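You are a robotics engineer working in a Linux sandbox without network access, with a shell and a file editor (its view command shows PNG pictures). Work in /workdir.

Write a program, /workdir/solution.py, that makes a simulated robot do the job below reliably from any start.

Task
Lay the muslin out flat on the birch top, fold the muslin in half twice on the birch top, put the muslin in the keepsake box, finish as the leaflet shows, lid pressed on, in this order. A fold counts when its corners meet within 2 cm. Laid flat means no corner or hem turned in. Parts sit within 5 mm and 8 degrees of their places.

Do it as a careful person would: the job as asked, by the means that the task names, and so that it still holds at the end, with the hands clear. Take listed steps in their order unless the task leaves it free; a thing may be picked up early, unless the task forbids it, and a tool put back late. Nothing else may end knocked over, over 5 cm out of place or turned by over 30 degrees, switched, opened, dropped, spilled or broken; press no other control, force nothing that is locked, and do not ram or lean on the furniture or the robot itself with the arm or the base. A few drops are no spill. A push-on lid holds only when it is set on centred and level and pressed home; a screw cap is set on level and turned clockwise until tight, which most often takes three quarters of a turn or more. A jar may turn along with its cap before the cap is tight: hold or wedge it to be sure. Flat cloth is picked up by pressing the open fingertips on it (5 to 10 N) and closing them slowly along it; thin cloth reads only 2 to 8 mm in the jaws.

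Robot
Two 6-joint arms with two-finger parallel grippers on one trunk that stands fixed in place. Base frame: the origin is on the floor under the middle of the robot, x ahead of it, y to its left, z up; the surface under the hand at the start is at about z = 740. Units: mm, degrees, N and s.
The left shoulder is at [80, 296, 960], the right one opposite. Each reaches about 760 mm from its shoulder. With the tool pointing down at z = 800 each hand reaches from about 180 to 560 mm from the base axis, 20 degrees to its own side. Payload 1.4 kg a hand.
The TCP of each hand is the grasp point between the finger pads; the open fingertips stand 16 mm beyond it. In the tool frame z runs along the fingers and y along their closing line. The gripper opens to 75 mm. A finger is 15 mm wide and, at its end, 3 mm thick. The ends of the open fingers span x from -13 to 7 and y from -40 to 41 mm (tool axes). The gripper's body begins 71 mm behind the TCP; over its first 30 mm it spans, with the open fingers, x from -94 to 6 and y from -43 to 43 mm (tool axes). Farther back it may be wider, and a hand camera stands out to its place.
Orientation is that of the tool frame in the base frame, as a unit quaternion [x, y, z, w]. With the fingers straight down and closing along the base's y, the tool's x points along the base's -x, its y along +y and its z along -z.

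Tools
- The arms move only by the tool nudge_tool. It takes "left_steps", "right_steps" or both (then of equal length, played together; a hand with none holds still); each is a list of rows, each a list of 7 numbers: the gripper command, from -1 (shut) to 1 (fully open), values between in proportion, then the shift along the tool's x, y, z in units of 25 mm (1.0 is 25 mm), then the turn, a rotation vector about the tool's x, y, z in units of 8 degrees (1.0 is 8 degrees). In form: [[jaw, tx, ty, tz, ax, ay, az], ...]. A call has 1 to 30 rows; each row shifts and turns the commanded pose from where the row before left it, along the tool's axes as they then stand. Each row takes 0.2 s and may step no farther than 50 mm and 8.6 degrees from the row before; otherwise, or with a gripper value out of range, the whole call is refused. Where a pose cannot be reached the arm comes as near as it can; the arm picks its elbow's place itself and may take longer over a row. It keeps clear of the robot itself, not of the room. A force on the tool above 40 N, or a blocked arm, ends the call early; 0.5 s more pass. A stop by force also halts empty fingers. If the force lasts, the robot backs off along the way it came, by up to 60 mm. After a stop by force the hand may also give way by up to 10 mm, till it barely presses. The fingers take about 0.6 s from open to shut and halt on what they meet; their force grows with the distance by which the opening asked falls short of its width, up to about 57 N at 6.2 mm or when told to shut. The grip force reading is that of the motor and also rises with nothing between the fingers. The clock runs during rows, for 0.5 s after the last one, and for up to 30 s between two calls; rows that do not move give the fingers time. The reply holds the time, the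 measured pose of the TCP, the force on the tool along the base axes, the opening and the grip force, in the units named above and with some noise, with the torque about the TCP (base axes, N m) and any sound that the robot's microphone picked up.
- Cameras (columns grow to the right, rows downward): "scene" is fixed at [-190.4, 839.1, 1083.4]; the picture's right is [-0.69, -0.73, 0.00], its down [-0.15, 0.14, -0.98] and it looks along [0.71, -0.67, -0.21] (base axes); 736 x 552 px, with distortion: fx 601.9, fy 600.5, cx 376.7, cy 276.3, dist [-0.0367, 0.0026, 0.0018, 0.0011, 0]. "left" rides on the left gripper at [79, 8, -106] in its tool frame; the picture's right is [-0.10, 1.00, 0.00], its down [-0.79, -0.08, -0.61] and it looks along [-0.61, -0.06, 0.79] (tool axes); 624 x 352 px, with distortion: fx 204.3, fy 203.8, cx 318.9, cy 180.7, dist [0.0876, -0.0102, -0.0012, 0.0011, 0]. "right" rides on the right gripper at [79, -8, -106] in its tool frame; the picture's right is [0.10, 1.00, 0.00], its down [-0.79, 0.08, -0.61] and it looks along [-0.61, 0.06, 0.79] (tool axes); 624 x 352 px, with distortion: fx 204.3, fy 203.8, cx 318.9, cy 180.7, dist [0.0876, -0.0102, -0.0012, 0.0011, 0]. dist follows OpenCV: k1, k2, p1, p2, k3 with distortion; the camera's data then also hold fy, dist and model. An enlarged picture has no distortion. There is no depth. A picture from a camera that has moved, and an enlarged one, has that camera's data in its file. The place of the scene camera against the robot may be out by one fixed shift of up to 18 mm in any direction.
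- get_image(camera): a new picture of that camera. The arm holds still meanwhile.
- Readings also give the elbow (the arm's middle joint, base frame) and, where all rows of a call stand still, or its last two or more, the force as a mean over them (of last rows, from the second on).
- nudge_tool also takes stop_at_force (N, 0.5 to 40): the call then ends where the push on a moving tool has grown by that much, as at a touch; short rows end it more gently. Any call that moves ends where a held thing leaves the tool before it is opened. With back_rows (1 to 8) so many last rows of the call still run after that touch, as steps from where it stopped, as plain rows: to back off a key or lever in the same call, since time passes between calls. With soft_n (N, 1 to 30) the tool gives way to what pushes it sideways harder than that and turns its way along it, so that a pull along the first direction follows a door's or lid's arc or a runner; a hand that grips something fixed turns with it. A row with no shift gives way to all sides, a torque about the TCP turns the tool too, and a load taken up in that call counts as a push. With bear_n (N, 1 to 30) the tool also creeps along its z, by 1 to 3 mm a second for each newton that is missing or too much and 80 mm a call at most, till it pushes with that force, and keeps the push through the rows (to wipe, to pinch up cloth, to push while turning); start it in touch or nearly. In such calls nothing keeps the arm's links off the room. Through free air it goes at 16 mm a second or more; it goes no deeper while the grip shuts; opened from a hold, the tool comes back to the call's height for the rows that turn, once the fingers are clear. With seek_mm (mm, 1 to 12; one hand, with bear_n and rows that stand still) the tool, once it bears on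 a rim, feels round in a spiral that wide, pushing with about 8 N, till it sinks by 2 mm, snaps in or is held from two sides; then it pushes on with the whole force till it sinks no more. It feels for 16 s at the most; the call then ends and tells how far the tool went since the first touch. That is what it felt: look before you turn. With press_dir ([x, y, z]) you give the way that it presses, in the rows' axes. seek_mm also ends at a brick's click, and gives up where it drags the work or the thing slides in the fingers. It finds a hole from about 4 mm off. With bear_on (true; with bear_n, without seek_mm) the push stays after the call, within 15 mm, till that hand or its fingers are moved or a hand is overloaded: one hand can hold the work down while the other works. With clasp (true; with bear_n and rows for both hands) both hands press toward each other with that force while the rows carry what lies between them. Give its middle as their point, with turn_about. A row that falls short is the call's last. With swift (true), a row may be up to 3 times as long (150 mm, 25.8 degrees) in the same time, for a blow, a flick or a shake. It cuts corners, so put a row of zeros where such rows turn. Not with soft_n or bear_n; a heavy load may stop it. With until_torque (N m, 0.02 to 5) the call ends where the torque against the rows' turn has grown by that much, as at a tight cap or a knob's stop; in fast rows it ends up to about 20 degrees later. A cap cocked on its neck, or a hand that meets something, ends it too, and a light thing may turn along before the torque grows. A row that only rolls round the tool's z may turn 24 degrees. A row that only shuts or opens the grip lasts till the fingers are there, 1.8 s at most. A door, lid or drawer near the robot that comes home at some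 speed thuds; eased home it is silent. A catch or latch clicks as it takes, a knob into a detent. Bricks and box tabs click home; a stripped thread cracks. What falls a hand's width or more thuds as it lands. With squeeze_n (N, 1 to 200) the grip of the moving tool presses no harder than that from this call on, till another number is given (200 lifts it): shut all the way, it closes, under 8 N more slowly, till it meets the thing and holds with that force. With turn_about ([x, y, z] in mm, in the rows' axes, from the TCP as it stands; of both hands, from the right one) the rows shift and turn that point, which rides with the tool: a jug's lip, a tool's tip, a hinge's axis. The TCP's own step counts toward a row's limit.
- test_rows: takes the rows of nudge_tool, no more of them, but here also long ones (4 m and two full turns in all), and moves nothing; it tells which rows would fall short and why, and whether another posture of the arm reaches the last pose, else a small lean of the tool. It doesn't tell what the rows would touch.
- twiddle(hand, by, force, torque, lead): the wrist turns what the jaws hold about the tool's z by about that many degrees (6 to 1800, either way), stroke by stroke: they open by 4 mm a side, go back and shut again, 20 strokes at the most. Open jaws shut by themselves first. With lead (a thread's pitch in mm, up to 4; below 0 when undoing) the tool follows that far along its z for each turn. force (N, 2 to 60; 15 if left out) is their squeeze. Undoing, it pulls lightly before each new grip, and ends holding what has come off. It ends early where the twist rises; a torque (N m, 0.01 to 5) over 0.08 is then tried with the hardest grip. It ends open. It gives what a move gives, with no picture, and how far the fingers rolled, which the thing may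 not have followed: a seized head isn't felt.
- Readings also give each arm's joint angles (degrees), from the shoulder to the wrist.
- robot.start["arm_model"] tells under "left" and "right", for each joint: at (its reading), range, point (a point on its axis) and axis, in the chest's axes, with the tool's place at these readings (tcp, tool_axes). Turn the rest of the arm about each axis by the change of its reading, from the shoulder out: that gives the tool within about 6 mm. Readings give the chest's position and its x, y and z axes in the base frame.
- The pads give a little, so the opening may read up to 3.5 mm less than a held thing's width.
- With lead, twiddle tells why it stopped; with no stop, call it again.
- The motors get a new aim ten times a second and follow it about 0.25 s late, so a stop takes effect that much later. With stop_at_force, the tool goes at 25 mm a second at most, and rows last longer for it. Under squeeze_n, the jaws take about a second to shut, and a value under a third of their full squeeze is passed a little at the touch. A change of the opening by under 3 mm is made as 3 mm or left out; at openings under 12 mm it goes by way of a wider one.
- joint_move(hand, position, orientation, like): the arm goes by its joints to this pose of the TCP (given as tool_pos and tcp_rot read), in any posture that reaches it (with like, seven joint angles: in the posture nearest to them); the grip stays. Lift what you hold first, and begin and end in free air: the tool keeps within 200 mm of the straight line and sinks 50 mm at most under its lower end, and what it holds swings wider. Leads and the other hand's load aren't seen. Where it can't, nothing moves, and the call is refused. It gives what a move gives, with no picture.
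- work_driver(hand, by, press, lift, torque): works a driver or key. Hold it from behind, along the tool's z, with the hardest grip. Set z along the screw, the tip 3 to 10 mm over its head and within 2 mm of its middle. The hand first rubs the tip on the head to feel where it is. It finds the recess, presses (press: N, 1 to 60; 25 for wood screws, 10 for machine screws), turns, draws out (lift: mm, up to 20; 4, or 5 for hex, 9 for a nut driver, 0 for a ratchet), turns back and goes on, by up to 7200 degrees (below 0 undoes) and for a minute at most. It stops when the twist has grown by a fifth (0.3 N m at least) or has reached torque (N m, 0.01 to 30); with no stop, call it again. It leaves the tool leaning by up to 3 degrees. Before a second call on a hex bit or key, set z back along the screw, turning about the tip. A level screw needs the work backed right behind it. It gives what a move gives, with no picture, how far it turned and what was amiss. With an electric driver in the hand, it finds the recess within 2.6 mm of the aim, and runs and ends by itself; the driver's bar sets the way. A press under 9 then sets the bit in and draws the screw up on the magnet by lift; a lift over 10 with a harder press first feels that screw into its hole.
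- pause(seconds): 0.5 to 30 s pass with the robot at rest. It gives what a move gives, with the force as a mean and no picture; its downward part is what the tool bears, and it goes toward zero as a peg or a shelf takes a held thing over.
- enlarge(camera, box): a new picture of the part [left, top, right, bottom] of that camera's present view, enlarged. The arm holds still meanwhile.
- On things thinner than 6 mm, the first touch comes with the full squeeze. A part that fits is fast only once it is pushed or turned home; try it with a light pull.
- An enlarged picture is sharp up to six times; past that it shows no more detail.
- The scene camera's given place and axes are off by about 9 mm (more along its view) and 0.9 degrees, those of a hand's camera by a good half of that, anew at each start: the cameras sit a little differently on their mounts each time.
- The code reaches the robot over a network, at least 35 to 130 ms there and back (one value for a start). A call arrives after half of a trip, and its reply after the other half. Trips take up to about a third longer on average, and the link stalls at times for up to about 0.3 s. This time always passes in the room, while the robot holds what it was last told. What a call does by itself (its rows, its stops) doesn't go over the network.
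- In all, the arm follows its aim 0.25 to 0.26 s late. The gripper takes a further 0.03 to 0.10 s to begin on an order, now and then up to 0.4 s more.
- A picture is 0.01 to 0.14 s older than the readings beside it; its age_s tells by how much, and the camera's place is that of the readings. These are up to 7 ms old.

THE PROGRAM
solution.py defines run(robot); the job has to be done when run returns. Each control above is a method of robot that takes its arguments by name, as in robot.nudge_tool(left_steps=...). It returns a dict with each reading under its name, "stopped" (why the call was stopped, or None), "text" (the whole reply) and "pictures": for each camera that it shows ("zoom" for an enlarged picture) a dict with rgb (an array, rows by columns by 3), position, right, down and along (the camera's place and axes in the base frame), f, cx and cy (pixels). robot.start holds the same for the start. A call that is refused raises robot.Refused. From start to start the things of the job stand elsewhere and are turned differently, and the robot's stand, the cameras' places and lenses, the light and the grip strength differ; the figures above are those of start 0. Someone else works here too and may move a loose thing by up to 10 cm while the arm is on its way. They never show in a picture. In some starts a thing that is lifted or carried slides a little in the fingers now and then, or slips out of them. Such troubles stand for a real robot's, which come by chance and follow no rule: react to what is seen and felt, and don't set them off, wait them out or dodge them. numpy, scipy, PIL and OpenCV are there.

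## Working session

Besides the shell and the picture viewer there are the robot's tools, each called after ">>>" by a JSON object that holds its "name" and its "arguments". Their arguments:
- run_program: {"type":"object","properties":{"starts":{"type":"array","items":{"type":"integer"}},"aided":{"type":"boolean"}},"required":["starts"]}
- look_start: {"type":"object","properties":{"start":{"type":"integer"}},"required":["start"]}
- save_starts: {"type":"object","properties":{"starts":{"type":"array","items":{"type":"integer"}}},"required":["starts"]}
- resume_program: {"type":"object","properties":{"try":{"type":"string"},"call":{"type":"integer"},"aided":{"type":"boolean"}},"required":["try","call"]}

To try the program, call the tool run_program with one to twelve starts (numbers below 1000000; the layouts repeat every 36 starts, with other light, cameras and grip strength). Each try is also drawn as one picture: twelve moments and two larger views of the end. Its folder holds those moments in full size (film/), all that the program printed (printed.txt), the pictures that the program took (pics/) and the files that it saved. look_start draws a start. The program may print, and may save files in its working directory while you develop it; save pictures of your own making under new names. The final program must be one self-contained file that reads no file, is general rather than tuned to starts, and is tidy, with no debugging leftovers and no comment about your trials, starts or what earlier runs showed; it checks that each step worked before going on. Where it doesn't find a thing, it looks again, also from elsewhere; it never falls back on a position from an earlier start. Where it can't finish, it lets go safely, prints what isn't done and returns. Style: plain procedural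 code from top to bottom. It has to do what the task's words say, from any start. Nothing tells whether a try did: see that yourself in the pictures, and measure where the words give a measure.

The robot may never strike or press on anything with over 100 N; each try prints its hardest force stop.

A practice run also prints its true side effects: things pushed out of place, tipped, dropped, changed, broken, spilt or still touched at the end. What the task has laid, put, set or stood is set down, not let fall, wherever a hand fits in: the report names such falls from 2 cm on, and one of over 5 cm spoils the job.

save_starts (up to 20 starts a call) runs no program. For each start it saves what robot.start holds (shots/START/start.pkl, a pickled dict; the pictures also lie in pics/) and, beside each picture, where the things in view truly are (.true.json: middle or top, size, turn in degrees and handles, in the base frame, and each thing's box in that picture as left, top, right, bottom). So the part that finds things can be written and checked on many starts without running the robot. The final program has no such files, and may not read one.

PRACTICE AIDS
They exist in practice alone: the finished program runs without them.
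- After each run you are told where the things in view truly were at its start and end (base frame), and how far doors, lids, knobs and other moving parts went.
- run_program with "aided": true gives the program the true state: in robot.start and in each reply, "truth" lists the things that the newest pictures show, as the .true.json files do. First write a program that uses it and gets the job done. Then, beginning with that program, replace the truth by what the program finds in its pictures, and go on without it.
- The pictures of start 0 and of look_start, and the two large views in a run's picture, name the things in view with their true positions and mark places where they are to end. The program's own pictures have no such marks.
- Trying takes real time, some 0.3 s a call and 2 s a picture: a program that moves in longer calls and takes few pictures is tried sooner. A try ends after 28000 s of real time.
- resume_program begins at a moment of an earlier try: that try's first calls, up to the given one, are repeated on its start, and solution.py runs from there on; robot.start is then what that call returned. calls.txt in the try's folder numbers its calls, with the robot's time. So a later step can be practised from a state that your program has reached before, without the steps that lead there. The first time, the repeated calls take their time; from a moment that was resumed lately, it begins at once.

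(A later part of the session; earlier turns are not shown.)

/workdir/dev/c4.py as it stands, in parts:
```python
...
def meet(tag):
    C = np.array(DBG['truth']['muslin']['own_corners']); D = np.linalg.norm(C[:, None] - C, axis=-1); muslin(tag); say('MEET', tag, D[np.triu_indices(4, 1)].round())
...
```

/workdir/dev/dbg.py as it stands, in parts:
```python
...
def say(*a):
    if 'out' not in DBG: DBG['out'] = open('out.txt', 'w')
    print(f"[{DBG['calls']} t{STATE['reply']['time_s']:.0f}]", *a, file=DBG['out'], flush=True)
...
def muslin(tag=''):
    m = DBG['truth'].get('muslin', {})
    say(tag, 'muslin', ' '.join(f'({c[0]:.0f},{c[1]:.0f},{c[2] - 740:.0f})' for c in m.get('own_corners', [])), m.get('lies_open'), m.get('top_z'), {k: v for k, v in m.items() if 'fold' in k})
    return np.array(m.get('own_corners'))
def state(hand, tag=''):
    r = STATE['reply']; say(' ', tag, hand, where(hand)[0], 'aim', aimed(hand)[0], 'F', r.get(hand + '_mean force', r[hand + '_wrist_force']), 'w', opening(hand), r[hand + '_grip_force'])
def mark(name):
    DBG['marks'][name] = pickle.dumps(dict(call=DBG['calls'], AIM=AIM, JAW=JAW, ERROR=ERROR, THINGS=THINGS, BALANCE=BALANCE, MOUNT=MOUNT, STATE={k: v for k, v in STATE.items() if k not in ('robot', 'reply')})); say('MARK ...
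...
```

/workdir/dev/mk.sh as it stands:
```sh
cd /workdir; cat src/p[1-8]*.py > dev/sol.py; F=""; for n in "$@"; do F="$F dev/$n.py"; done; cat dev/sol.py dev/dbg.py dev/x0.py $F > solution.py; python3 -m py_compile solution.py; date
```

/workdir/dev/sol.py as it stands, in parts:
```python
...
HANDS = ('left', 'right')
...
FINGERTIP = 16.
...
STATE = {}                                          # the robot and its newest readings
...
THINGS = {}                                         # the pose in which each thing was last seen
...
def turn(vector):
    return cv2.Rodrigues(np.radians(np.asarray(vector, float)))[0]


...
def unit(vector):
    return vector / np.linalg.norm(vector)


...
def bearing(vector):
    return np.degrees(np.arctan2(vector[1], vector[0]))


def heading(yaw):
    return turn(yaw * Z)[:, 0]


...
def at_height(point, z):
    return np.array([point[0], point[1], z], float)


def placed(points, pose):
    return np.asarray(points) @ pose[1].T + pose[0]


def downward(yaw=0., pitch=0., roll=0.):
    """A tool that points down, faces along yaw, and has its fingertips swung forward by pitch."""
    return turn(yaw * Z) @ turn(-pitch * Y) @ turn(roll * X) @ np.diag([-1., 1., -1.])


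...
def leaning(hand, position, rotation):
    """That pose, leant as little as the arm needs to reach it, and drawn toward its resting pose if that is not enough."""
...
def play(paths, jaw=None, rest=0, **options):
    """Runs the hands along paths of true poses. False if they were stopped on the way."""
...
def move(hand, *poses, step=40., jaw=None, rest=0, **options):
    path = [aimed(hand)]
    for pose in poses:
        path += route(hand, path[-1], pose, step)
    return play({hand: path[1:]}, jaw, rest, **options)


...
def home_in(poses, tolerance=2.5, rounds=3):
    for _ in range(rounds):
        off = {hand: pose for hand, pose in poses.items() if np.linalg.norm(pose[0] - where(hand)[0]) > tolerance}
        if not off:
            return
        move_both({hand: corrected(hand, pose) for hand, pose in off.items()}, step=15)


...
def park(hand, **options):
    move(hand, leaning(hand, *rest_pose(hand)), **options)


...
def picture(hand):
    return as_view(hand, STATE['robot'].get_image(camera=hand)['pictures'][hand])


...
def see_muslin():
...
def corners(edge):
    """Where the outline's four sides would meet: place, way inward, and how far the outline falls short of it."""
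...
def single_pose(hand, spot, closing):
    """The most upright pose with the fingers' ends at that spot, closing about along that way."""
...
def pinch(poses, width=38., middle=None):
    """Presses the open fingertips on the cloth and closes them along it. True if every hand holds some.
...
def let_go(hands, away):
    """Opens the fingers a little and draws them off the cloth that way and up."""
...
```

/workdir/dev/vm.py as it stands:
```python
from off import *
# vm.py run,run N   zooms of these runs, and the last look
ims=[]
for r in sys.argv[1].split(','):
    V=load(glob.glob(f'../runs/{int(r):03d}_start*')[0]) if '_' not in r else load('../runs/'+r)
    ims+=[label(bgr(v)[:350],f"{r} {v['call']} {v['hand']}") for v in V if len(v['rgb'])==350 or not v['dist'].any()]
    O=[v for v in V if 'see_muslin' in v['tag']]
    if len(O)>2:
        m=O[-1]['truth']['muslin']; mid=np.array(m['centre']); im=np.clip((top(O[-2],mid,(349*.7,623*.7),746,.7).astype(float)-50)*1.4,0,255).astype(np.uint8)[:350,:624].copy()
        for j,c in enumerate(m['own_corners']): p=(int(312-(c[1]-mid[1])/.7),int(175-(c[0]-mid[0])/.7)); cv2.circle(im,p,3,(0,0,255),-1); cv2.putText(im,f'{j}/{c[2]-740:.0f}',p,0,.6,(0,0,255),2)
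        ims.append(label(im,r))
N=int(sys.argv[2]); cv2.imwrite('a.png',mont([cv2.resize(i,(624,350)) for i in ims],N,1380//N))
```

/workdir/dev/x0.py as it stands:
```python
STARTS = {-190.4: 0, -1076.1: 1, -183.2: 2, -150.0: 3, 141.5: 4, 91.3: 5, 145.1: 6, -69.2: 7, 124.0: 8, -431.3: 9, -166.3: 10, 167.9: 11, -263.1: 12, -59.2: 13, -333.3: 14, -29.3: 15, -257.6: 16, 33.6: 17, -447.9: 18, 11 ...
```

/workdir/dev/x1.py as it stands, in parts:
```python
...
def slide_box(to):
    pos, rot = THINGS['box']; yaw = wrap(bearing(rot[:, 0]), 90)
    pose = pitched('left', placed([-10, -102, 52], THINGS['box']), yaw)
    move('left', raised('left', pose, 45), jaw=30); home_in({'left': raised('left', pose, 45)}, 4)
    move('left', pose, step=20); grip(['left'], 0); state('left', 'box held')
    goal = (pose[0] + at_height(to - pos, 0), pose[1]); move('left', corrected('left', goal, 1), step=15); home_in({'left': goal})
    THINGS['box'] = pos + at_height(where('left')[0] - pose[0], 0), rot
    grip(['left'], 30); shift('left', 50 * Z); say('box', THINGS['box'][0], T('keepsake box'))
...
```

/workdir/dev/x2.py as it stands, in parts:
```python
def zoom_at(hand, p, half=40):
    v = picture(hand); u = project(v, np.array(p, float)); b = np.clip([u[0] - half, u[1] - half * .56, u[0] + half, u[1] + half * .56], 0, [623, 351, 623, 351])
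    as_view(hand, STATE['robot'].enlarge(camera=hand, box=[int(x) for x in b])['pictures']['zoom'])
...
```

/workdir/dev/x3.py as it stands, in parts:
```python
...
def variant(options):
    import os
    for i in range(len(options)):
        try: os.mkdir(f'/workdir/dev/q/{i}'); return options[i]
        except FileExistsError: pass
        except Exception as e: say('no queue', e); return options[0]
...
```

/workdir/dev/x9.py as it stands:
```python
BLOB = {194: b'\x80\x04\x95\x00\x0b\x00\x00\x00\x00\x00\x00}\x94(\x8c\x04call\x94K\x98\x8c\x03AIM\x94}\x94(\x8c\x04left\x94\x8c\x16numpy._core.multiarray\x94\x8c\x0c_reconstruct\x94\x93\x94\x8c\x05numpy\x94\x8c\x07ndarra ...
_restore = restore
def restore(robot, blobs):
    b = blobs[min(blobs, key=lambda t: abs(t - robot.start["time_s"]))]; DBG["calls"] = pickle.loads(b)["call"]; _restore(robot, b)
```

View /workdir/dev/a.png

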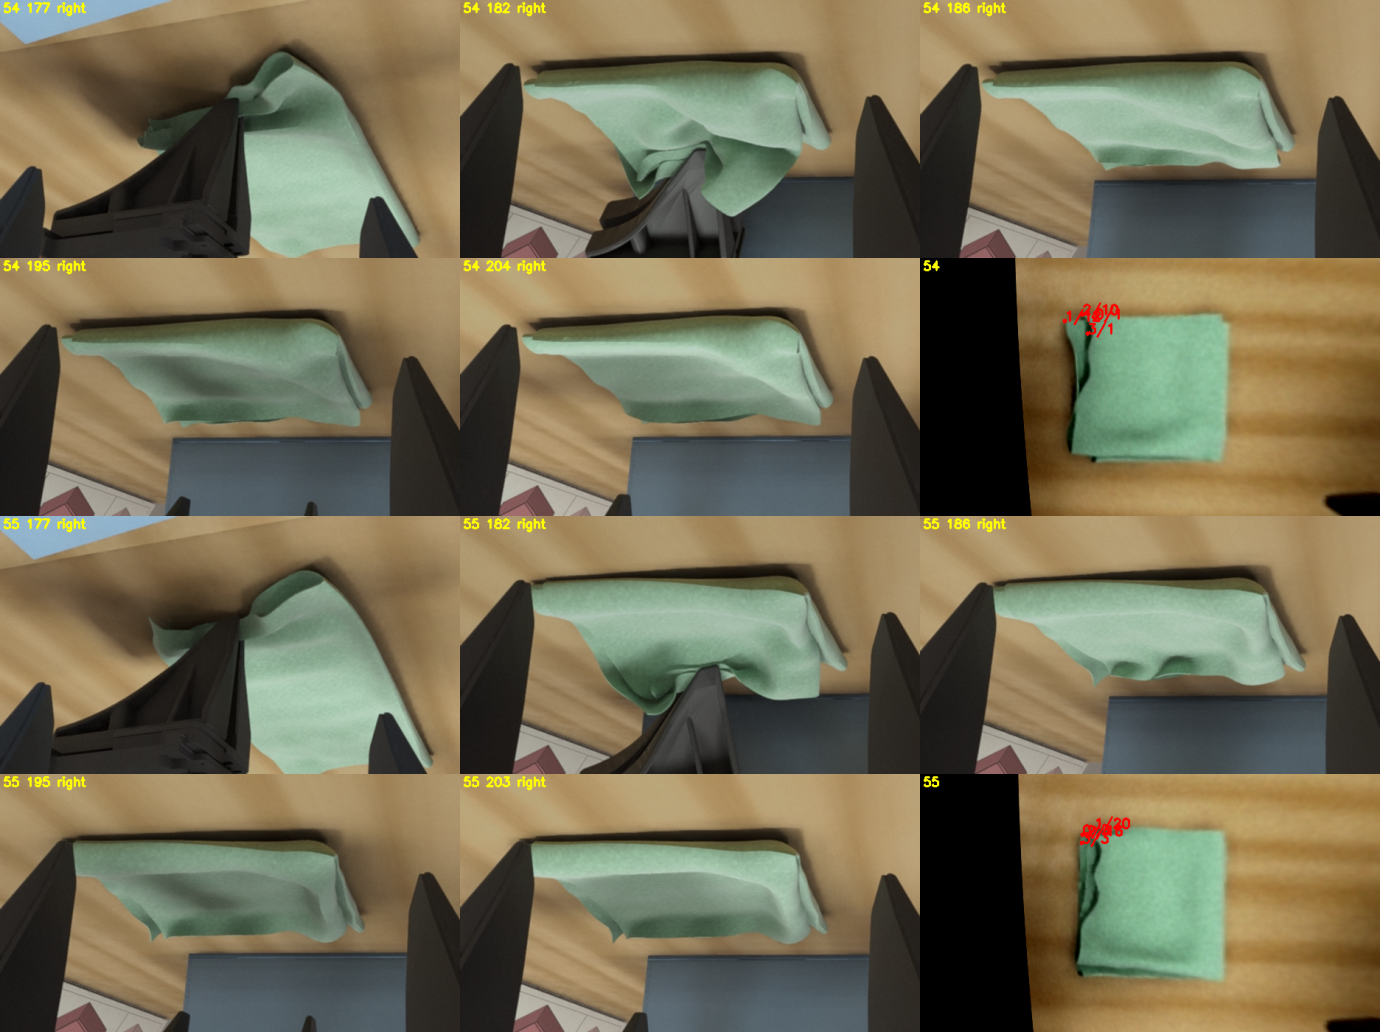

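```bash
cd /workdir; cat > dev/e32.py <<'E'
def main(robot):
    restore(robot, BLOB); part, width, depth, lean, twist, h = variant([(.55, 46, 18, 55, 0, 32), (.55, 46, 18, 45, -20, 32), (.58, 44, 17, 45, 0, 48), (.55, 46, 18, 62, -10, 24)]); say('variant', part, width, depth, lean, twist, h); STATE['folding'] = 1
    picture('left'); park('right'); slide_box(THINGS['box'][0] + 50 * Y); views, edge = see_muslin(); meet('start'); C0 = muslin()
    found = corners(edge)
    ends = {h: found[-1, h][0] + part * (found[1, h][0] - found[-1, h][0]) for h in HANDS}
    along = unit(ends['left'] - ends['right']); yaw = bearing(along) - 90
    spot, goal = ends['right'] + depth * along, ends['left'] - 42 * along
    move('right', leaning('right', at_height([300, -160], 900), downward(60, 30)))
    grasp = single_pose('left', spot, along); assert pinch({'left': grasp}, width); picture('right'); C1 = muslin('pinched')
    drag = (C0 - C1)[[0, 3]].mean(0); say('drag', drag); goal = ends['left'] - at_height(drag, 0) - (depth + drag @ along - 9 + h / 8) * along
    Rot = lambda l: downward(yaw, 0, -l) @ turn(twist * l / lean * Z)
    def go(way):
        play({'left': [leaning('left', spot + p * (goal - spot) + z * Z - R @ [0, 0, FINGERTIP], R) for p, z, l in way for R in [Rot(l)]]})
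    go([(.02, 25, 0), (.06, 42, 0), (.12, 60, 0), (.2, 76, 0), (.3, 90, 0), (.4, 98, lean * .15), (.5, 100, lean * .3),
        (.58, 96, lean * .45), (.66, 89, lean * .6), (.74, 80, lean * .75), (.82, 69, lean * .9), (.89, max(57, h), lean), (.95, max(44, h), lean), (1, h, lean), (1, h, lean)])
    R = Rot(lean); home_in({'left': (goal + h * Z - R @ [0, 0, FINGERTIP], R)}); state('left')
    move('right', leaning('right', at_height([300, -60], 830), downward(70, 35)))
    zoom_at('right', goal - 30 * along + 15 * Z, 70); muslin('laid'); let_go(['left'], along); zoom_at('right', goal - 30 * along + 15 * Z, 70)
    views, edge = see_muslin(); meet('twice'); mark('twice')
E
rm -rf dev/q; mkdir dev/q; chmod 777 dev/q; bash dev/mk.sh x1 c4 x2 x3 x9 e32
```

```text
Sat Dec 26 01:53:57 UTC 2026
```

>>> {"name": "resume_program", "arguments": {"try": "043_start0", "call": 152, "aided": true}}

```text
start 0: the program ran to its end; ended at 237 s after 37 calls; force stops 0; side effects: none; picture: runs/056_start0/film.png
truly, at the start (base frame, mm): muslin middle [444.0, 51.0, 758.0], its own corners [[354.0, 88.0, 747.0], [394.0, 5.0, 741.0], [508.0, -1.0, 742.0], [453.0, 124.0, 741.0]], 21% lying open; birch top top [536.0, -5.0, 740.0], turned -90.0 degrees; keepsake box inside top [375.0, 315.0, 744.0], turned -90.0 degrees; little tray middle [563.0, -230.0, 756.0], turned -98.0 degrees; tooth tin middle [582.0, -390.0, 757.0], turned 61.0 degrees; toy brick middle [463.0, -378.0, 758.0], turned -91.0 degrees; keepsake lid middle [376.0, -148.0, 769.0], turned -102.0 degrees; room light switch middle [300.0, -483.0, 1150.0], slid to -0.0 (shut 0.0, open 4.0); keepsake box middle [375.0, 315.0, 775.0], turned -90.0 degrees; lid board middle [434.0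, -245.0, 743.0], turned -98.0 degrees
truly, at the end (base frame, mm): muslin middle [375.0, 117.0, 746.0], its own corners [[437.0, 201.0, 741.0], [384.0, 175.0, 770.0], [472.0, 44.0, 741.0], [424.0, 208.0, 745.0]], 35% lying open; birch top top [536.0, -5.0, 740.0], turned -90.0 degrees; little tray middle [563.0, -230.0, 756.0], turned -98.0 degrees; tooth tin middle [582.0, -390.0, 757.0], turned 61.0 degrees; toy brick middle [463.0, -378.0, 758.0], turned -91.0 degrees; keepsake lid middle [313.0, -239.0, 769.0], turned -90.0 degrees; keepsake box middle [373.0, 422.0, 775.0], turned -89.0 degrees; lid board middle [434.0, -245.0, 743.0], turned -98.0 degrees
truly, parts that move: room light switch slides from 0 (shut) to 4 (open) mm: -0 at the start, -0 to -0 on the way, -0 at the end; pink kit box left lid wing turns from 90 (shut) to 0 (open) degrees: 0 at the start, 0 to 0 on the way, 0 at the end; pink kit box left back ear turns from 90 (shut) to 0 (open) degrees: 0 at the start, 0 to 0 on the way, 0 at the end; pink kit box left front ear turns from 90 (shut) to 0 (open) degrees: -0 at the start, -0 to -0 on the way, -0 at the end; pink kit box left side turns from 90 (shut) to 0 (open) degrees: -0 at the start, -0 to -0 on the way, -0 at the end; pink kit box front wall turns from 90 (shut) to 0 (open) degrees: -0 at the start, -0 to -0 on the way, -0 at the end; pink kit box inner wall turns from 90 (shut) to 0 (open) degrees: -0 at the start, -0 to -0 on the way, -0 at the end
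```

>>> {"name": "resume_program", "arguments": {"try": "043_start0", "call": 152, "aided": true}}

```text
start 0: the program ran to its end; ended at 237 s after 36 calls; force stops 0; side effects: none; picture: runs/057_start0/film.png
truly, at the start (base frame, mm): muslin middle [444.0, 51.0, 758.0], its own corners [[354.0, 88.0, 747.0], [394.0, 5.0, 741.0], [508.0, -1.0, 742.0], [453.0, 124.0, 741.0]], 21% lying open; birch top top [536.0, -5.0, 740.0], turned -90.0 degrees; keepsake box inside top [375.0, 315.0, 744.0], turned -90.0 degrees; little tray middle [563.0, -230.0, 756.0], turned -98.0 degrees; tooth tin middle [582.0, -390.0, 757.0], turned 61.0 degrees; toy brick middle [463.0, -378.0, 758.0], turned -91.0 degrees; keepsake lid middle [376.0, -148.0, 769.0], turned -102.0 degrees; room light switch middle [300.0, -483.0, 1150.0], slid to -0.0 (shut 0.0, open 4.0); keepsake box middle [375.0, 315.0, 775.0], turned -90.0 degrees; lid board middle [434.0, -245.0, 743.0], turned -98.0 degrees
truly, at the end (base frame, mm): muslin middle [366.0, 157.0, 746.0], its own corners [[435.0, 215.0, 743.0], [425.0, 226.0, 758.0], [420.0, 225.0, 755.0], [426.0, 217.0, 741.0]], 26% lying open; birch top top [536.0, -5.0, 740.0], turned -90.0 degrees; little tray middle [563.0, -230.0, 756.0], turned -98.0 degrees; tooth tin middle [582.0, -390.0, 757.0], turned 61.0 degrees; toy brick middle [463.0, -378.0, 758.0], turned -91.0 degrees; keepsake lid middle [313.0, -239.0, 769.0], turned -90.0 degrees; keepsake box middle [373.0, 422.0, 775.0], turned -90.0 degrees; lid board middle [434.0, -245.0, 743.0], turned -98.0 degrees
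truly, parts that move: room light switch slides from 0 (shut) to 4 (open) mm: -0 at the start, -0 to -0 on the way, -0 at the end; pink kit box left lid wing turns from 90 (shut) to 0 (open) degrees: 0 at the start, 0 to 0 on the way, 0 at the end; pink kit box left back ear turns from 90 (shut) to 0 (open) degrees: 0 at the start, 0 to 0 on the way, 0 at the end; pink kit box left front ear turns from 90 (shut) to 0 (open) degrees: -0 at the start, -0 to -0 on the way, -0 at the end; pink kit box left side turns from 90 (shut) to 0 (open) degrees: -0 at the start, -0 to -0 on the way, -0 at the end; pink kit box front wall turns from 90 (shut) to 0 (open) degrees: -0 at the start, -0 to -0 on the way, -0 at the end; pink kit box inner wall turns from 90 (shut) to 0 (open) degrees: -0 at the start, -0 to -0 on the way, -0 at the end
```

>>> {"name": "resume_program", "arguments": {"try": "043_start0", "call": 152, "aided": true}}

```text
start 0: the program ran to its end; ended at 236 s after 36 calls; force stops 0; side effects: none; picture: runs/058_start0/film.png
truly, at the start (base frame, mm): muslin middle [444.0, 51.0, 758.0], its own corners [[354.0, 88.0, 747.0], [394.0, 5.0, 741.0], [508.0, -1.0, 742.0], [453.0, 124.0, 741.0]], 21% lying open; birch top top [536.0, -5.0, 740.0], turned -90.0 degrees; keepsake box inside top [375.0, 315.0, 744.0], turned -90.0 degrees; little tray middle [563.0, -230.0, 756.0], turned -98.0 degrees; tooth tin middle [582.0, -390.0, 757.0], turned 61.0 degrees; toy brick middle [463.0, -378.0, 758.0], turned -91.0 degrees; keepsake lid middle [376.0, -148.0, 769.0], turned -102.0 degrees; room light switch middle [300.0, -483.0, 1150.0], slid to -0.0 (shut 0.0, open 4.0); keepsake box middle [375.0, 315.0, 775.0], turned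 -90.0 degrees; lid board middle [434.0, -245.0, 743.0], turned -98.0 degrees
truly, at the end (base frame, mm): muslin middle [381.0, 142.0, 747.0], its own corners [[443.0, 204.0, 741.0], [441.0, 194.0, 758.0], [434.0, 201.0, 760.0], [431.0, 209.0, 744.0]], 25% lying open; birch top top [536.0, -5.0, 740.0], turned -90.0 degrees; little tray middle [563.0, -230.0, 756.0], turned -98.0 degrees; tooth tin middle [582.0, -390.0, 757.0], turned 61.0 degrees; toy brick middle [463.0, -378.0, 758.0], turned -91.0 degrees; keepsake lid middle [313.0, -239.0, 769.0], turned -90.0 degrees; keepsake box middle [374.0, 423.0, 775.0], turned -90.0 degrees; lid board middle [434.0, -245.0, 743.0], turned -98.0 degrees
truly, parts that move: room light switch slides from 0 (shut) to 4 (open) mm: -0 at the start, -0 to -0 on the way, -0 at the end; pink kit box left lid wing turns from 90 (shut) to 0 (open) degrees: 0 at the start, 0 to 0 on the way, 0 at the end; pink kit box left back ear turns from 90 (shut) to 0 (open) degrees: 0 at the start, 0 to 0 on the way, 0 at the end; pink kit box left front ear turns from 90 (shut) to 0 (open) degrees: -0 at the start, -0 to -0 on the way, -0 at the end; pink kit box left side turns from 90 (shut) to 0 (open) degrees: -0 at the start, -0 to -0 on the way, -0 at the end; pink kit box front wall turns from 90 (shut) to 0 (open) degrees: -0 at the start, -0 to -0 on the way, -0 at the end; pink kit box inner wall turns from 90 (shut) to 0 (open) degrees: -0 at the start, -0 to -0 on the way, -0 at the end
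```

>>> {"name": "resume_program", "arguments": {"try": "043_start0", "call": 152, "aided": true}}

```text
start 0: the program ran to its end; ended at 239 s after 38 calls; force stops 0; side effects: none; picture: runs/059_start0/film.png
truly, at the start (base frame, mm): muslin middle [444.0, 51.0, 758.0], its own corners [[354.0, 88.0, 747.0], [394.0, 5.0, 741.0], [508.0, -1.0, 742.0], [453.0, 124.0, 741.0]], 21% lying open; birch top top [536.0, -5.0, 740.0], turned -90.0 degrees; keepsake box inside top [375.0, 315.0, 744.0], turned -90.0 degrees; little tray middle [563.0, -230.0, 756.0], turned -98.0 degrees; tooth tin middle [582.0, -390.0, 757.0], turned 61.0 degrees; toy brick middle [463.0, -378.0, 758.0], turned -91.0 degrees; keepsake lid middle [376.0, -148.0, 769.0], turned -102.0 degrees; room light switch middle [300.0, -483.0, 1150.0], slid to -0.0 (shut 0.0, open 4.0); keepsake box middle [375.0, 315.0, 775.0], turned -90.0 degrees; lid board middle [434.0, -245.0, 743.0], turned -98.0 degrees
truly, at the end (base frame, mm): muslin middle [369.0, 152.0, 745.0], its own corners [[436.0, 214.0, 743.0], [435.0, 214.0, 756.0], [425.0, 209.0, 751.0], [427.0, 215.0, 742.0]], 26% lying open; birch top top [536.0, -5.0, 740.0], turned -90.0 degrees; keepsake box inside top [362.0, 452.0, 744.0], turned -85.0 degrees; little tray middle [563.0, -230.0, 756.0], turned -98.0 degrees; tooth tin middle [582.0, -390.0, 757.0], turned 61.0 degrees; toy brick middle [463.0, -378.0, 758.0], turned -91.0 degrees; keepsake lid middle [313.0, -239.0, 769.0], turned -90.0 degrees; keepsake box middle [362.0, 452.0, 775.0], turned -85.0 degrees; lid board middle [434.0, -245.0, 743.0], turned -98.0 degrees
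truly, parts that move: room light switch slides from 0 (shut) to 4 (open) mm: -0 at the start, -0 to -0 on the way, -0 at the end; pink kit box left lid wing turns from 90 (shut) to 0 (open) degrees: 0 at the start, 0 to 0 on the way, 0 at the end; pink kit box left back ear turns from 90 (shut) to 0 (open) degrees: 0 at the start, 0 to 0 on the way, 0 at the end; pink kit box left front ear turns from 90 (shut) to 0 (open) degrees: -0 at the start, -0 to -0 on the way, -0 at the end; pink kit box left side turns from 90 (shut) to 0 (open) degrees: -0 at the start, -0 to -0 on the way, -0 at the end; pink kit box front wall turns from 90 (shut) to 0 (open) degrees: -0 at the start, -0 to -0 on the way, -0 at the end; pink kit box inner wall turns from 90 (shut) to 0 (open) degrees: -0 at the start, -0 to -0 on the way, -0 at the end; pink kit box back wall turns from 90 (shut) to 0 (open) degrees: -0 at the start, -0 to -0 on the way, -0 at the end
```

```bash
cd /workdir; for r in 056 057 058 059; do grep -E "variant|pinch|drag|laid|twice|!!|Error| left" runs/$r*/out.txt | grep -v MARK | cut -c1-200; done; cd dev; python3 vm.py 56,57,58,59 3
```

```text
[152 t194] variant 0.55 46 18 55 0 32
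[158 t202]   box held left [367.3 274.7 812.1] aim [365.3 276.3 808. ] F [0.54, 0.03, 2.48] w 2.5 56.7
[177 t225]   pinch True [(1.9, 57.6), (74.4, 0.1)] (array([374., -27., 756.]), 0, 0)
[178 t225] pinched muslin (437,201,1) (392,-38,1) (425,-59,11) (424,207,5) 0.48 767.0 {}
[178 t225] drag [-2.  26.5  2.5]
[179 t228]    left [375.2 176.2 782.1] aim [376.5 176.6 781.2] F [-4.0, -1.3, 1.7] w 1.9 56.9
[182 t230] laid muslin (437,201,1) (392,152,37) (470,48,1) (424,208,5) 0.33 792.0 {}
[189 t237] twice muslin (437,201,1) (384,175,30) (472,44,1) (424,208,5) 0.35 771.0 {}
[189 t237] MEET twice [ 66. 161.  15. 160.  58. 171.]
[152 t194] variant 0.55 46 18 45 -20 32
[158 t202]   box held left [367.3 274.7 812.1] aim [365.3 276.3 808. ] F [0.54, 0.03, 2.48] w 2.5 56.7
[175 t223]   pinch True [(2.8, 56.8), (74.4, 0.1)] (array([374., -27., 756.]), 0, 0)
[176 t223] pinched muslin (434,215,5) (422,-51,8) (412,-47,2) (425,216,4) 0.48 757.0 {}
[176 t223] drag [-1. 15.  1.]
[178 t228]    left [375.2 198.5 783.5] aim [379.  198.5 782.6] F [-3.0, -2.0, 0.9] w 2.8 56.4
[181 t229] laid muslin (434,216,5) (427,187,46) (415,180,36) (425,217,4) 0.24 808.0 {}
[188 t237] twice muslin (435,215,3) (425,226,18) (420,225,15) (426,217,1) 0.26 761.0 {}
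[188 t237] MEET twice [21. 22.  9.  6. 19. 17.]
[152 t194] variant 0.58 44 17 45 0 48
[158 t202]   box held left [367.  275.  812.5] aim [365.3 276.3 808. ] F [0.32, -0.35, 2.36] w 2.5 56.7
[175 t223]   pinch True [(2.5, 56.7), (74.4, 0.1)] (array([379., -29., 756.]), 0, 0)
[176 t223] pinched muslin (442,200,1) (422,-31,8) (415,-33,10) (431,206,5) 0.45 765.0 {}
[176 t223] drag [-8.  27.5  2.5]
[178 t228]    left [387.9 171.9 799.2] aim [384.1 172.1 796.7] F [-0.6, -2.1, 2.0] w 2.5 57.6
[181 t229] laid muslin (442,204,1) (427,158,54) (423,159,61) (430,209,5) 0.25 807.0 {}
[188 t236] twice muslin (443,204,1) (441,194,18) (434,201,20) (431,209,4) 0.25 771.0 {}
[188 t236] MEET twice [20. 21. 13. 10. 23. 18.]
[152 t194] variant 0.55 46 18 62 -10 24
[158 t202]   box held left [367.  275.  812.5] aim [365.3 276.3 808. ] F [0.32, -0.35, 2.36] w 2.5 56.7
[175 t223]   pinch True [(2.2, 56.7), (74.4, 0.1)] (array([374., -28., 756.]), 0, 0)
[176 t223] pinched muslin (435,213,5) (415,-45,13) (416,-30,12) (426,215,4) 0.48 762.0 {}
[176 t223] drag [-2.  16.5  1. ]
[178 t228]   !! nudge_tool ['the left forearm leant on something, up to 4 N'] ['_run_module_as_main', '_run_code', 'home_in', 'move_both'] ('left', array([  7.7,  54.8, 103.9,  36. ,  60.4,   5.3]), a
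[179 t229]   !! nudge_tool ['the left forearm leant on something, up to 5 N'] ['_run_module_as_main', '_run_code', 'home_in', 'move_both'] ('left', array([  8.3,  56. , 103.9,  35.1,  60.1,   5.3]), a
[180 t230]   !! nudge_tool ['the left forearm leant on something, up to 8 N'] ['_run_module_as_main', '_run_code', 'home_in', 'move_both'] ('left', array([  8.7,  56.9, 104.3,  34.2,  59.7,   5.2]), a
[180 t230]    left [380.3 196.7 779.2] aim [372.4 207.  749.7] F [-6.5, -8.0, 16.2] w 2.2 57.1
[181 t230]   !! nudge_tool ['the left forearm leant on something, up to 8 N'] ['_run_module_as_main', '_run_code', 'move'] ('right', array([ 42.5,   5.8, 138.7,   0.6, -14. , -22.9]), array([ 42.5,   
[183 t232] laid muslin (435,214,5) (423,184,51) (420,188,31) (426,215,4) 0.25 809.0 {}
[184 t232]   !! nudge_tool ['the left forearm leant on something, up to 8 N'] ['_run_module_as_main', '_run_code', 'let_go', 'grip', 'grip'] ('left', array([  8.7,  56.9, 104.3,  34.2,  59.7,   5.2]),
[185 t233]   !! nudge_tool ['the left forearm leant on something, up to 7 N'] ['_run_module_as_main', '_run_code', 'let_go'] ('left', array([ 12.6,  41.5, 101.4,  58.9,  58.5,  12.6]), array([-12.2,  
[190 t239] twice muslin (436,214,3) (435,214,16) (425,209,11) (427,215,2) 0.26 759.0 {}
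[190 t239] MEET twice [13. 14.  9. 12. 16. 11.]
```

View /workdir/dev/a.png

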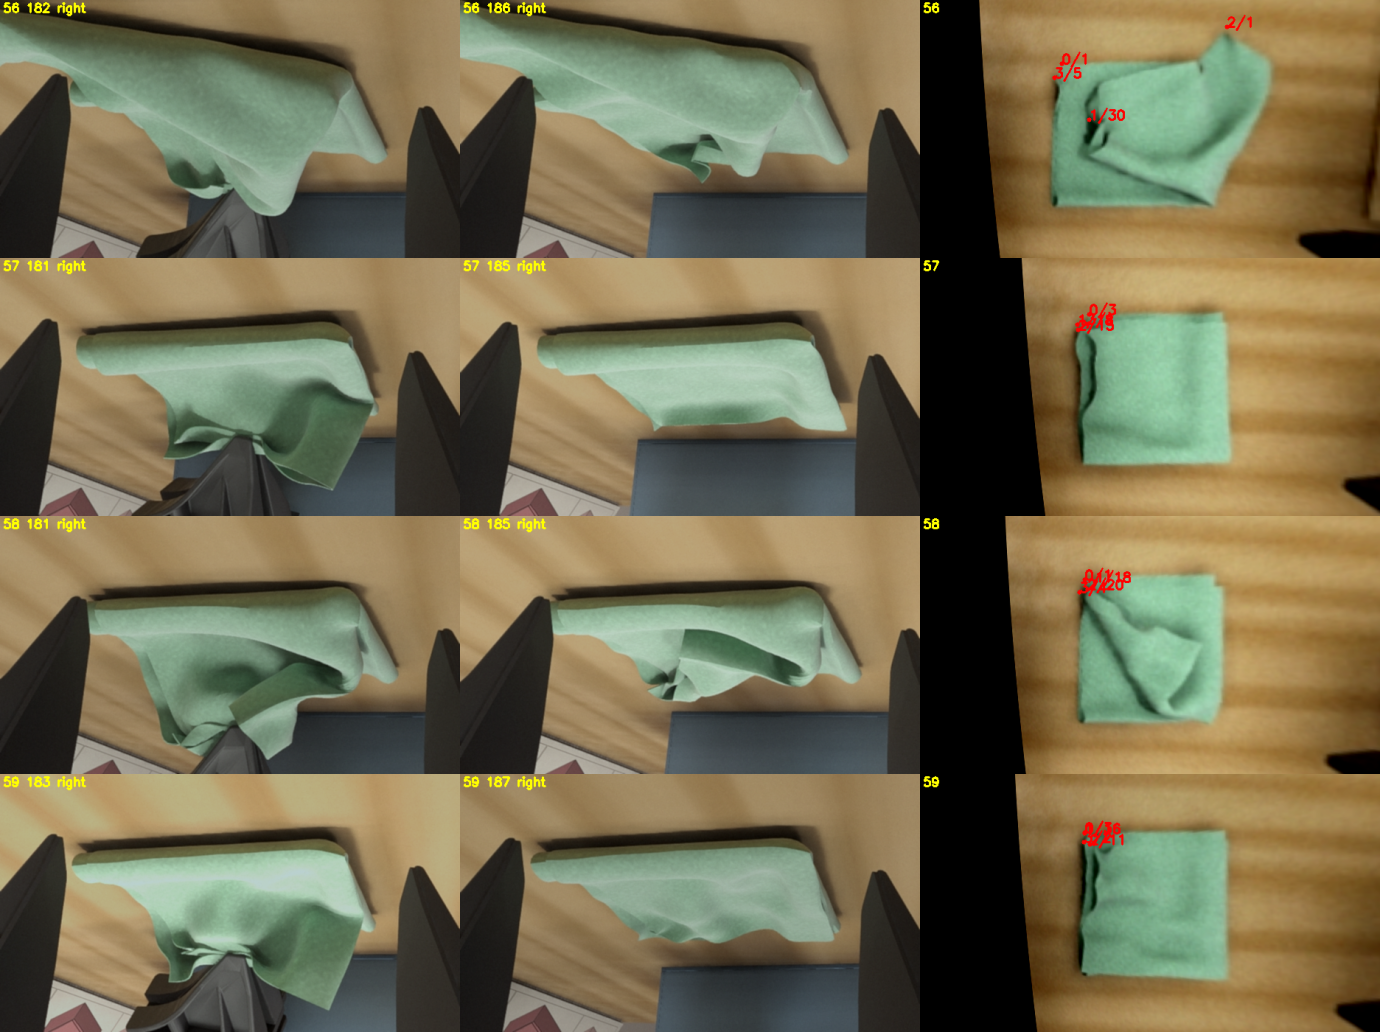

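```bash
cd /workdir
python3 - <<'E'
s=open('/workdir/dev/e32.py').read()
import re
s=re.sub(r"part, width, depth, lean, twist, h = variant\(.*?\); say\('variant'.*?\);", "part, lean, twist, h = .52, 57, -10, 24; width, depth, roll = variant([(46, 18, 4), (46, 18, 7), (54, 21, 5), (46, 18, 4), (46, 18, 7), (54, 21, 5)]); say('variant', width, depth, roll);", s)
s=s.replace("grasp = single_pose('left', spot, along); assert","grasp = single_pose('left', spot, along); R = turn(roll * heading(yaw)) @ grasp[1]; grasp = placed([0, 0, 16], grasp) - R @ [0, 0, 16] + np.radians(roll) * width / 2 * Z, R; assert")
s=s.replace("picture('right'); C1","zoom_at('right', spot + 20 * Z, 60); C1").replace("zoom_at('right', goal - 30 * along + 15 * Z, 70); muslin('laid'); ","")
open('/workdir/dev/e32.py','w').write(s)
E
rm -rf dev/q; mkdir dev/q; chmod 777 dev/q; bash dev/mk.sh x1 c4 x2 x3 x9 e32; cd dev; python3 -c "
from off import *
R=turn(4*X)@downward(); print([ (R@[0,y,16]).round(1) for y in (-23,23)])"
```

```text
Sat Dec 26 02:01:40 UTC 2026
[array([  0. , -21.8, -17.6]), array([  0. ,  24.1, -14.4])]
```

>>> {"name": "resume_program", "arguments": {"try": "043_start0", "call": 152, "aided": true}}

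```text
start 0: the program ran to its end; ended at 239 s after 36 calls; force stops 0; side effects: none; picture: runs/060_start0/film.png
truly, at the start (base frame, mm): muslin middle [444.0, 51.0, 758.0], its own corners [[354.0, 88.0, 747.0], [394.0, 5.0, 741.0], [508.0, -1.0, 742.0], [453.0, 124.0, 741.0]], 21% lying open; birch top top [536.0, -5.0, 740.0], turned -90.0 degrees; keepsake box inside top [375.0, 315.0, 744.0], turned -90.0 degrees; little tray middle [563.0, -230.0, 756.0], turned -98.0 degrees; tooth tin middle [582.0, -390.0, 757.0], turned 61.0 degrees; toy brick middle [463.0, -378.0, 758.0], turned -91.0 degrees; keepsake lid middle [376.0, -148.0, 769.0], turned -102.0 degrees; room light switch middle [300.0, -483.0, 1150.0], slid to -0.0 (shut 0.0, open 4.0); keepsake box middle [375.0, 315.0, 775.0], turned -90.0 degrees; lid board middle [434.0, -245.0, 743.0], turned -98.0 degrees
truly, at the end (base frame, mm): muslin middle [367.0, 153.0, 745.0], its own corners [[437.0, 215.0, 742.0], [408.0, 208.0, 763.0], [420.0, 205.0, 752.0], [427.0, 218.0, 743.0]], 27% lying open; birch top top [536.0, -5.0, 740.0], turned -90.0 degrees; little tray middle [563.0, -230.0, 756.0], turned -98.0 degrees; tooth tin middle [582.0, -390.0, 757.0], turned 61.0 degrees; toy brick middle [463.0, -378.0, 758.0], turned -91.0 degrees; keepsake lid middle [313.0, -239.0, 769.0], turned -90.0 degrees; keepsake box middle [373.0, 428.0, 775.0], turned -89.0 degrees; lid board middle [434.0, -245.0, 743.0], turned -98.0 degrees
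truly, parts that move: room light switch slides from 0 (shut) to 4 (open) mm: -0 at the start, -0 to -0 on the way, -0 at the end; pink kit box left lid wing turns from 90 (shut) to 0 (open) degrees: 0 at the start, 0 to 0 on the way, 0 at the end; pink kit box left back ear turns from 90 (shut) to 0 (open) degrees: 0 at the start, 0 to 0 on the way, 0 at the end; pink kit box left front ear turns from 90 (shut) to 0 (open) degrees: -0 at the start, -0 to -0 on the way, -0 at the end; pink kit box left side turns from 90 (shut) to 0 (open) degrees: -0 at the start, -0 to -0 on the way, -0 at the end; pink kit box front wall turns from 90 (shut) to 0 (open) degrees: -0 at the start, -0 to -0 on the way, -0 at the end; pink kit box inner wall turns from 90 (shut) to 0 (open) degrees: -0 at the start, -0 to -0 on the way, -0 at the end
```

>>> {"name": "resume_program", "arguments": {"try": "043_start0", "call": 152, "aided": true}}

```text
start 0: the program ran to its end; ended at 240 s after 38 calls; force stops 0; side effects: none; picture: runs/061_start0/film.png
truly, at the start (base frame, mm): muslin middle [444.0, 51.0, 758.0], its own corners [[354.0, 88.0, 747.0], [394.0, 5.0, 741.0], [508.0, -1.0, 742.0], [453.0, 124.0, 741.0]], 21% lying open; birch top top [536.0, -5.0, 740.0], turned -90.0 degrees; keepsake box inside top [375.0, 315.0, 744.0], turned -90.0 degrees; little tray middle [563.0, -230.0, 756.0], turned -98.0 degrees; tooth tin middle [582.0, -390.0, 757.0], turned 61.0 degrees; toy brick middle [463.0, -378.0, 758.0], turned -91.0 degrees; keepsake lid middle [376.0, -148.0, 769.0], turned -102.0 degrees; room light switch middle [300.0, -483.0, 1150.0], slid to -0.0 (shut 0.0, open 4.0); keepsake box middle [375.0, 315.0, 775.0], turned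 -90.0 degrees; lid board middle [434.0, -245.0, 743.0], turned -98.0 degrees
truly, at the end (base frame, mm): muslin middle [367.0, 159.0, 745.0], its own corners [[438.0, 223.0, 742.0], [429.0, 222.0, 751.0], [427.0, 212.0, 753.0], [427.0, 227.0, 743.0]], 27% lying open; birch top top [536.0, -5.0, 740.0], turned -90.0 degrees; little tray middle [563.0, -230.0, 756.0], turned -98.0 degrees; tooth tin middle [582.0, -390.0, 757.0], turned 61.0 degrees; toy brick middle [463.0, -378.0, 758.0], turned -91.0 degrees; keepsake lid middle [313.0, -239.0, 769.0], turned -90.0 degrees; keepsake box middle [368.0, 454.0, 775.0], turned -88.0 degrees; lid board middle [434.0, -245.0, 743.0], turned -98.0 degrees
truly, parts that move: room light switch slides from 0 (shut) to 4 (open) mm: -0 at the start, -0 to -0 on the way, -0 at the end; pink kit box left lid wing turns from 90 (shut) to 0 (open) degrees: 0 at the start, 0 to 0 on the way, 0 at the end; pink kit box left back ear turns from 90 (shut) to 0 (open) degrees: 0 at the start, 0 to 0 on the way, 0 at the end; pink kit box left front ear turns from 90 (shut) to 0 (open) degrees: -0 at the start, -0 to -0 on the way, -0 at the end; pink kit box left side turns from 90 (shut) to 0 (open) degrees: -0 at the start, -0 to -0 on the way, -0 at the end; pink kit box front wall turns from 90 (shut) to 0 (open) degrees: -0 at the start, -0 to -0 on the way, -0 at the end; pink kit box inner wall turns from 90 (shut) to 0 (open) degrees: -0 at the start, -0 to -0 on the way, -0 at the end
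```

>>> {"name": "resume_program", "arguments": {"try": "043_start0", "call": 152, "aided": true}}

```text
start 0: the program ran to its end; ended at 239 s after 36 calls; force stops 0; side effects: none; picture: runs/062_start0/film.png
truly, at the start (base frame, mm): muslin middle [444.0, 51.0, 758.0], its own corners [[354.0, 88.0, 747.0], [394.0, 5.0, 741.0], [508.0, -1.0, 742.0], [453.0, 124.0, 741.0]], 21% lying open; birch top top [536.0, -5.0, 740.0], turned -90.0 degrees; keepsake box inside top [375.0, 315.0, 744.0], turned -90.0 degrees; little tray middle [563.0, -230.0, 756.0], turned -98.0 degrees; tooth tin middle [582.0, -390.0, 757.0], turned 61.0 degrees; toy brick middle [463.0, -378.0, 758.0], turned -91.0 degrees; keepsake lid middle [376.0, -148.0, 769.0], turned -102.0 degrees; room light switch middle [300.0, -483.0, 1150.0], slid to -0.0 (shut 0.0, open 4.0); keepsake box middle [375.0, 315.0, 775.0], turned -90.0 degrees; lid board middle [434.0, -245.0, 743.0], turned -98.0 degrees
truly, at the end (base frame, mm): muslin middle [366.0, 150.0, 746.0], its own corners [[436.0, 218.0, 743.0], [419.0, 210.0, 760.0], [409.0, 210.0, 749.0], [426.0, 221.0, 744.0]], 27% lying open; birch top top [536.0, -5.0, 740.0], turned -90.0 degrees; little tray middle [563.0, -230.0, 756.0], turned -98.0 degrees; tooth tin middle [582.0, -390.0, 757.0], turned 61.0 degrees; toy brick middle [463.0, -378.0, 758.0], turned -91.0 degrees; keepsake lid middle [313.0, -239.0, 769.0], turned -90.0 degrees; keepsake box middle [373.0, 426.0, 775.0], turned -89.0 degrees; lid board middle [434.0, -245.0, 743.0], turned -98.0 degrees
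truly, parts that move: room light switch slides from 0 (shut) to 4 (open) mm: -0 at the start, -0 to -0 on the way, -0 at the end; pink kit box left lid wing turns from 90 (shut) to 0 (open) degrees: 0 at the start, 0 to 0 on the way, 0 at the end; pink kit box left back ear turns from 90 (shut) to 0 (open) degrees: 0 at the start, 0 to 0 on the way, 0 at the end; pink kit box left front ear turns from 90 (shut) to 0 (open) degrees: -0 at the start, -0 to -0 on the way, -0 at the end; pink kit box left side turns from 90 (shut) to 0 (open) degrees: -0 at the start, -0 to -0 on the way, -0 at the end; pink kit box front wall turns from 90 (shut) to 0 (open) degrees: -0 at the start, -0 to -0 on the way, -0 at the end; pink kit box inner wall turns from 90 (shut) to 0 (open) degrees: -0 at the start, -0 to -0 on the way, -0 at the end; pink kit box lid turns from 90 (shut) to 0 (open) degrees: -0 at the start, -0 to -0 on the way, -0 at the end
```

```bash
cd /workdir; for r in 060 061 062; do grep -E "variant|pinch|drag|laid|twice|!!|Error" runs/$r*/out.txt | grep -v MARK | cut -c1-160; done; cd dev; python3 vm.py 60,61,62 3
```

```text
[152 t194] variant 46 18 4
[176 t224]   pinch True [(2.2, 57.5), (74.4, 0.1)] (array([370., -29., 758.]), 0, 4)
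[178 t224] pinched muslin (436,215,3) (413,-35,9) (404,-51,11) (424,219,5) 0.47 763.0 {}
[178 t224] drag [-1.5 13.5  1.5]
[188 t238] twice muslin (437,215,2) (408,208,23) (420,205,12) (427,218,3) 0.27 771.0 {}
[188 t238] MEET twice [36. 22. 10. 17. 29. 17.]
[152 t194] variant 46 18 7
[176 t224]   pinch True [(1.9, 57.5), (74.4, 0.0)] (array([370., -29., 759.]), 0, 7)
[178 t224] pinched muslin (436,224,3) (421,-46,9) (425,-46,8) (425,227,5) 0.5 762.0 {}
[178 t224] drag [-2.   5.   1.5]
[190 t239] twice muslin (438,223,2) (429,222,11) (427,212,13) (427,227,3) 0.27 764.0 {}
[190 t239] MEET twice [13. 19. 12. 10. 10. 18.]
[152 t194] variant 54 21 5
[177 t224]   pinch True [(1.6, 57.5), (74.4, 0.0)] (array([370., -27., 758.]), 0, 5)
[179 t224] pinched muslin (435,218,5) (416,-46,8) (412,-45,8) (425,221,5) 0.48 763.0 {}
[179 t224] drag [-1.5 11.   0.5]
[188 t238] twice muslin (436,218,3) (419,210,20) (409,210,9) (426,221,4) 0.27 770.0 {}
[188 t238] MEET twice [25. 29. 10. 15. 21. 21.]
```

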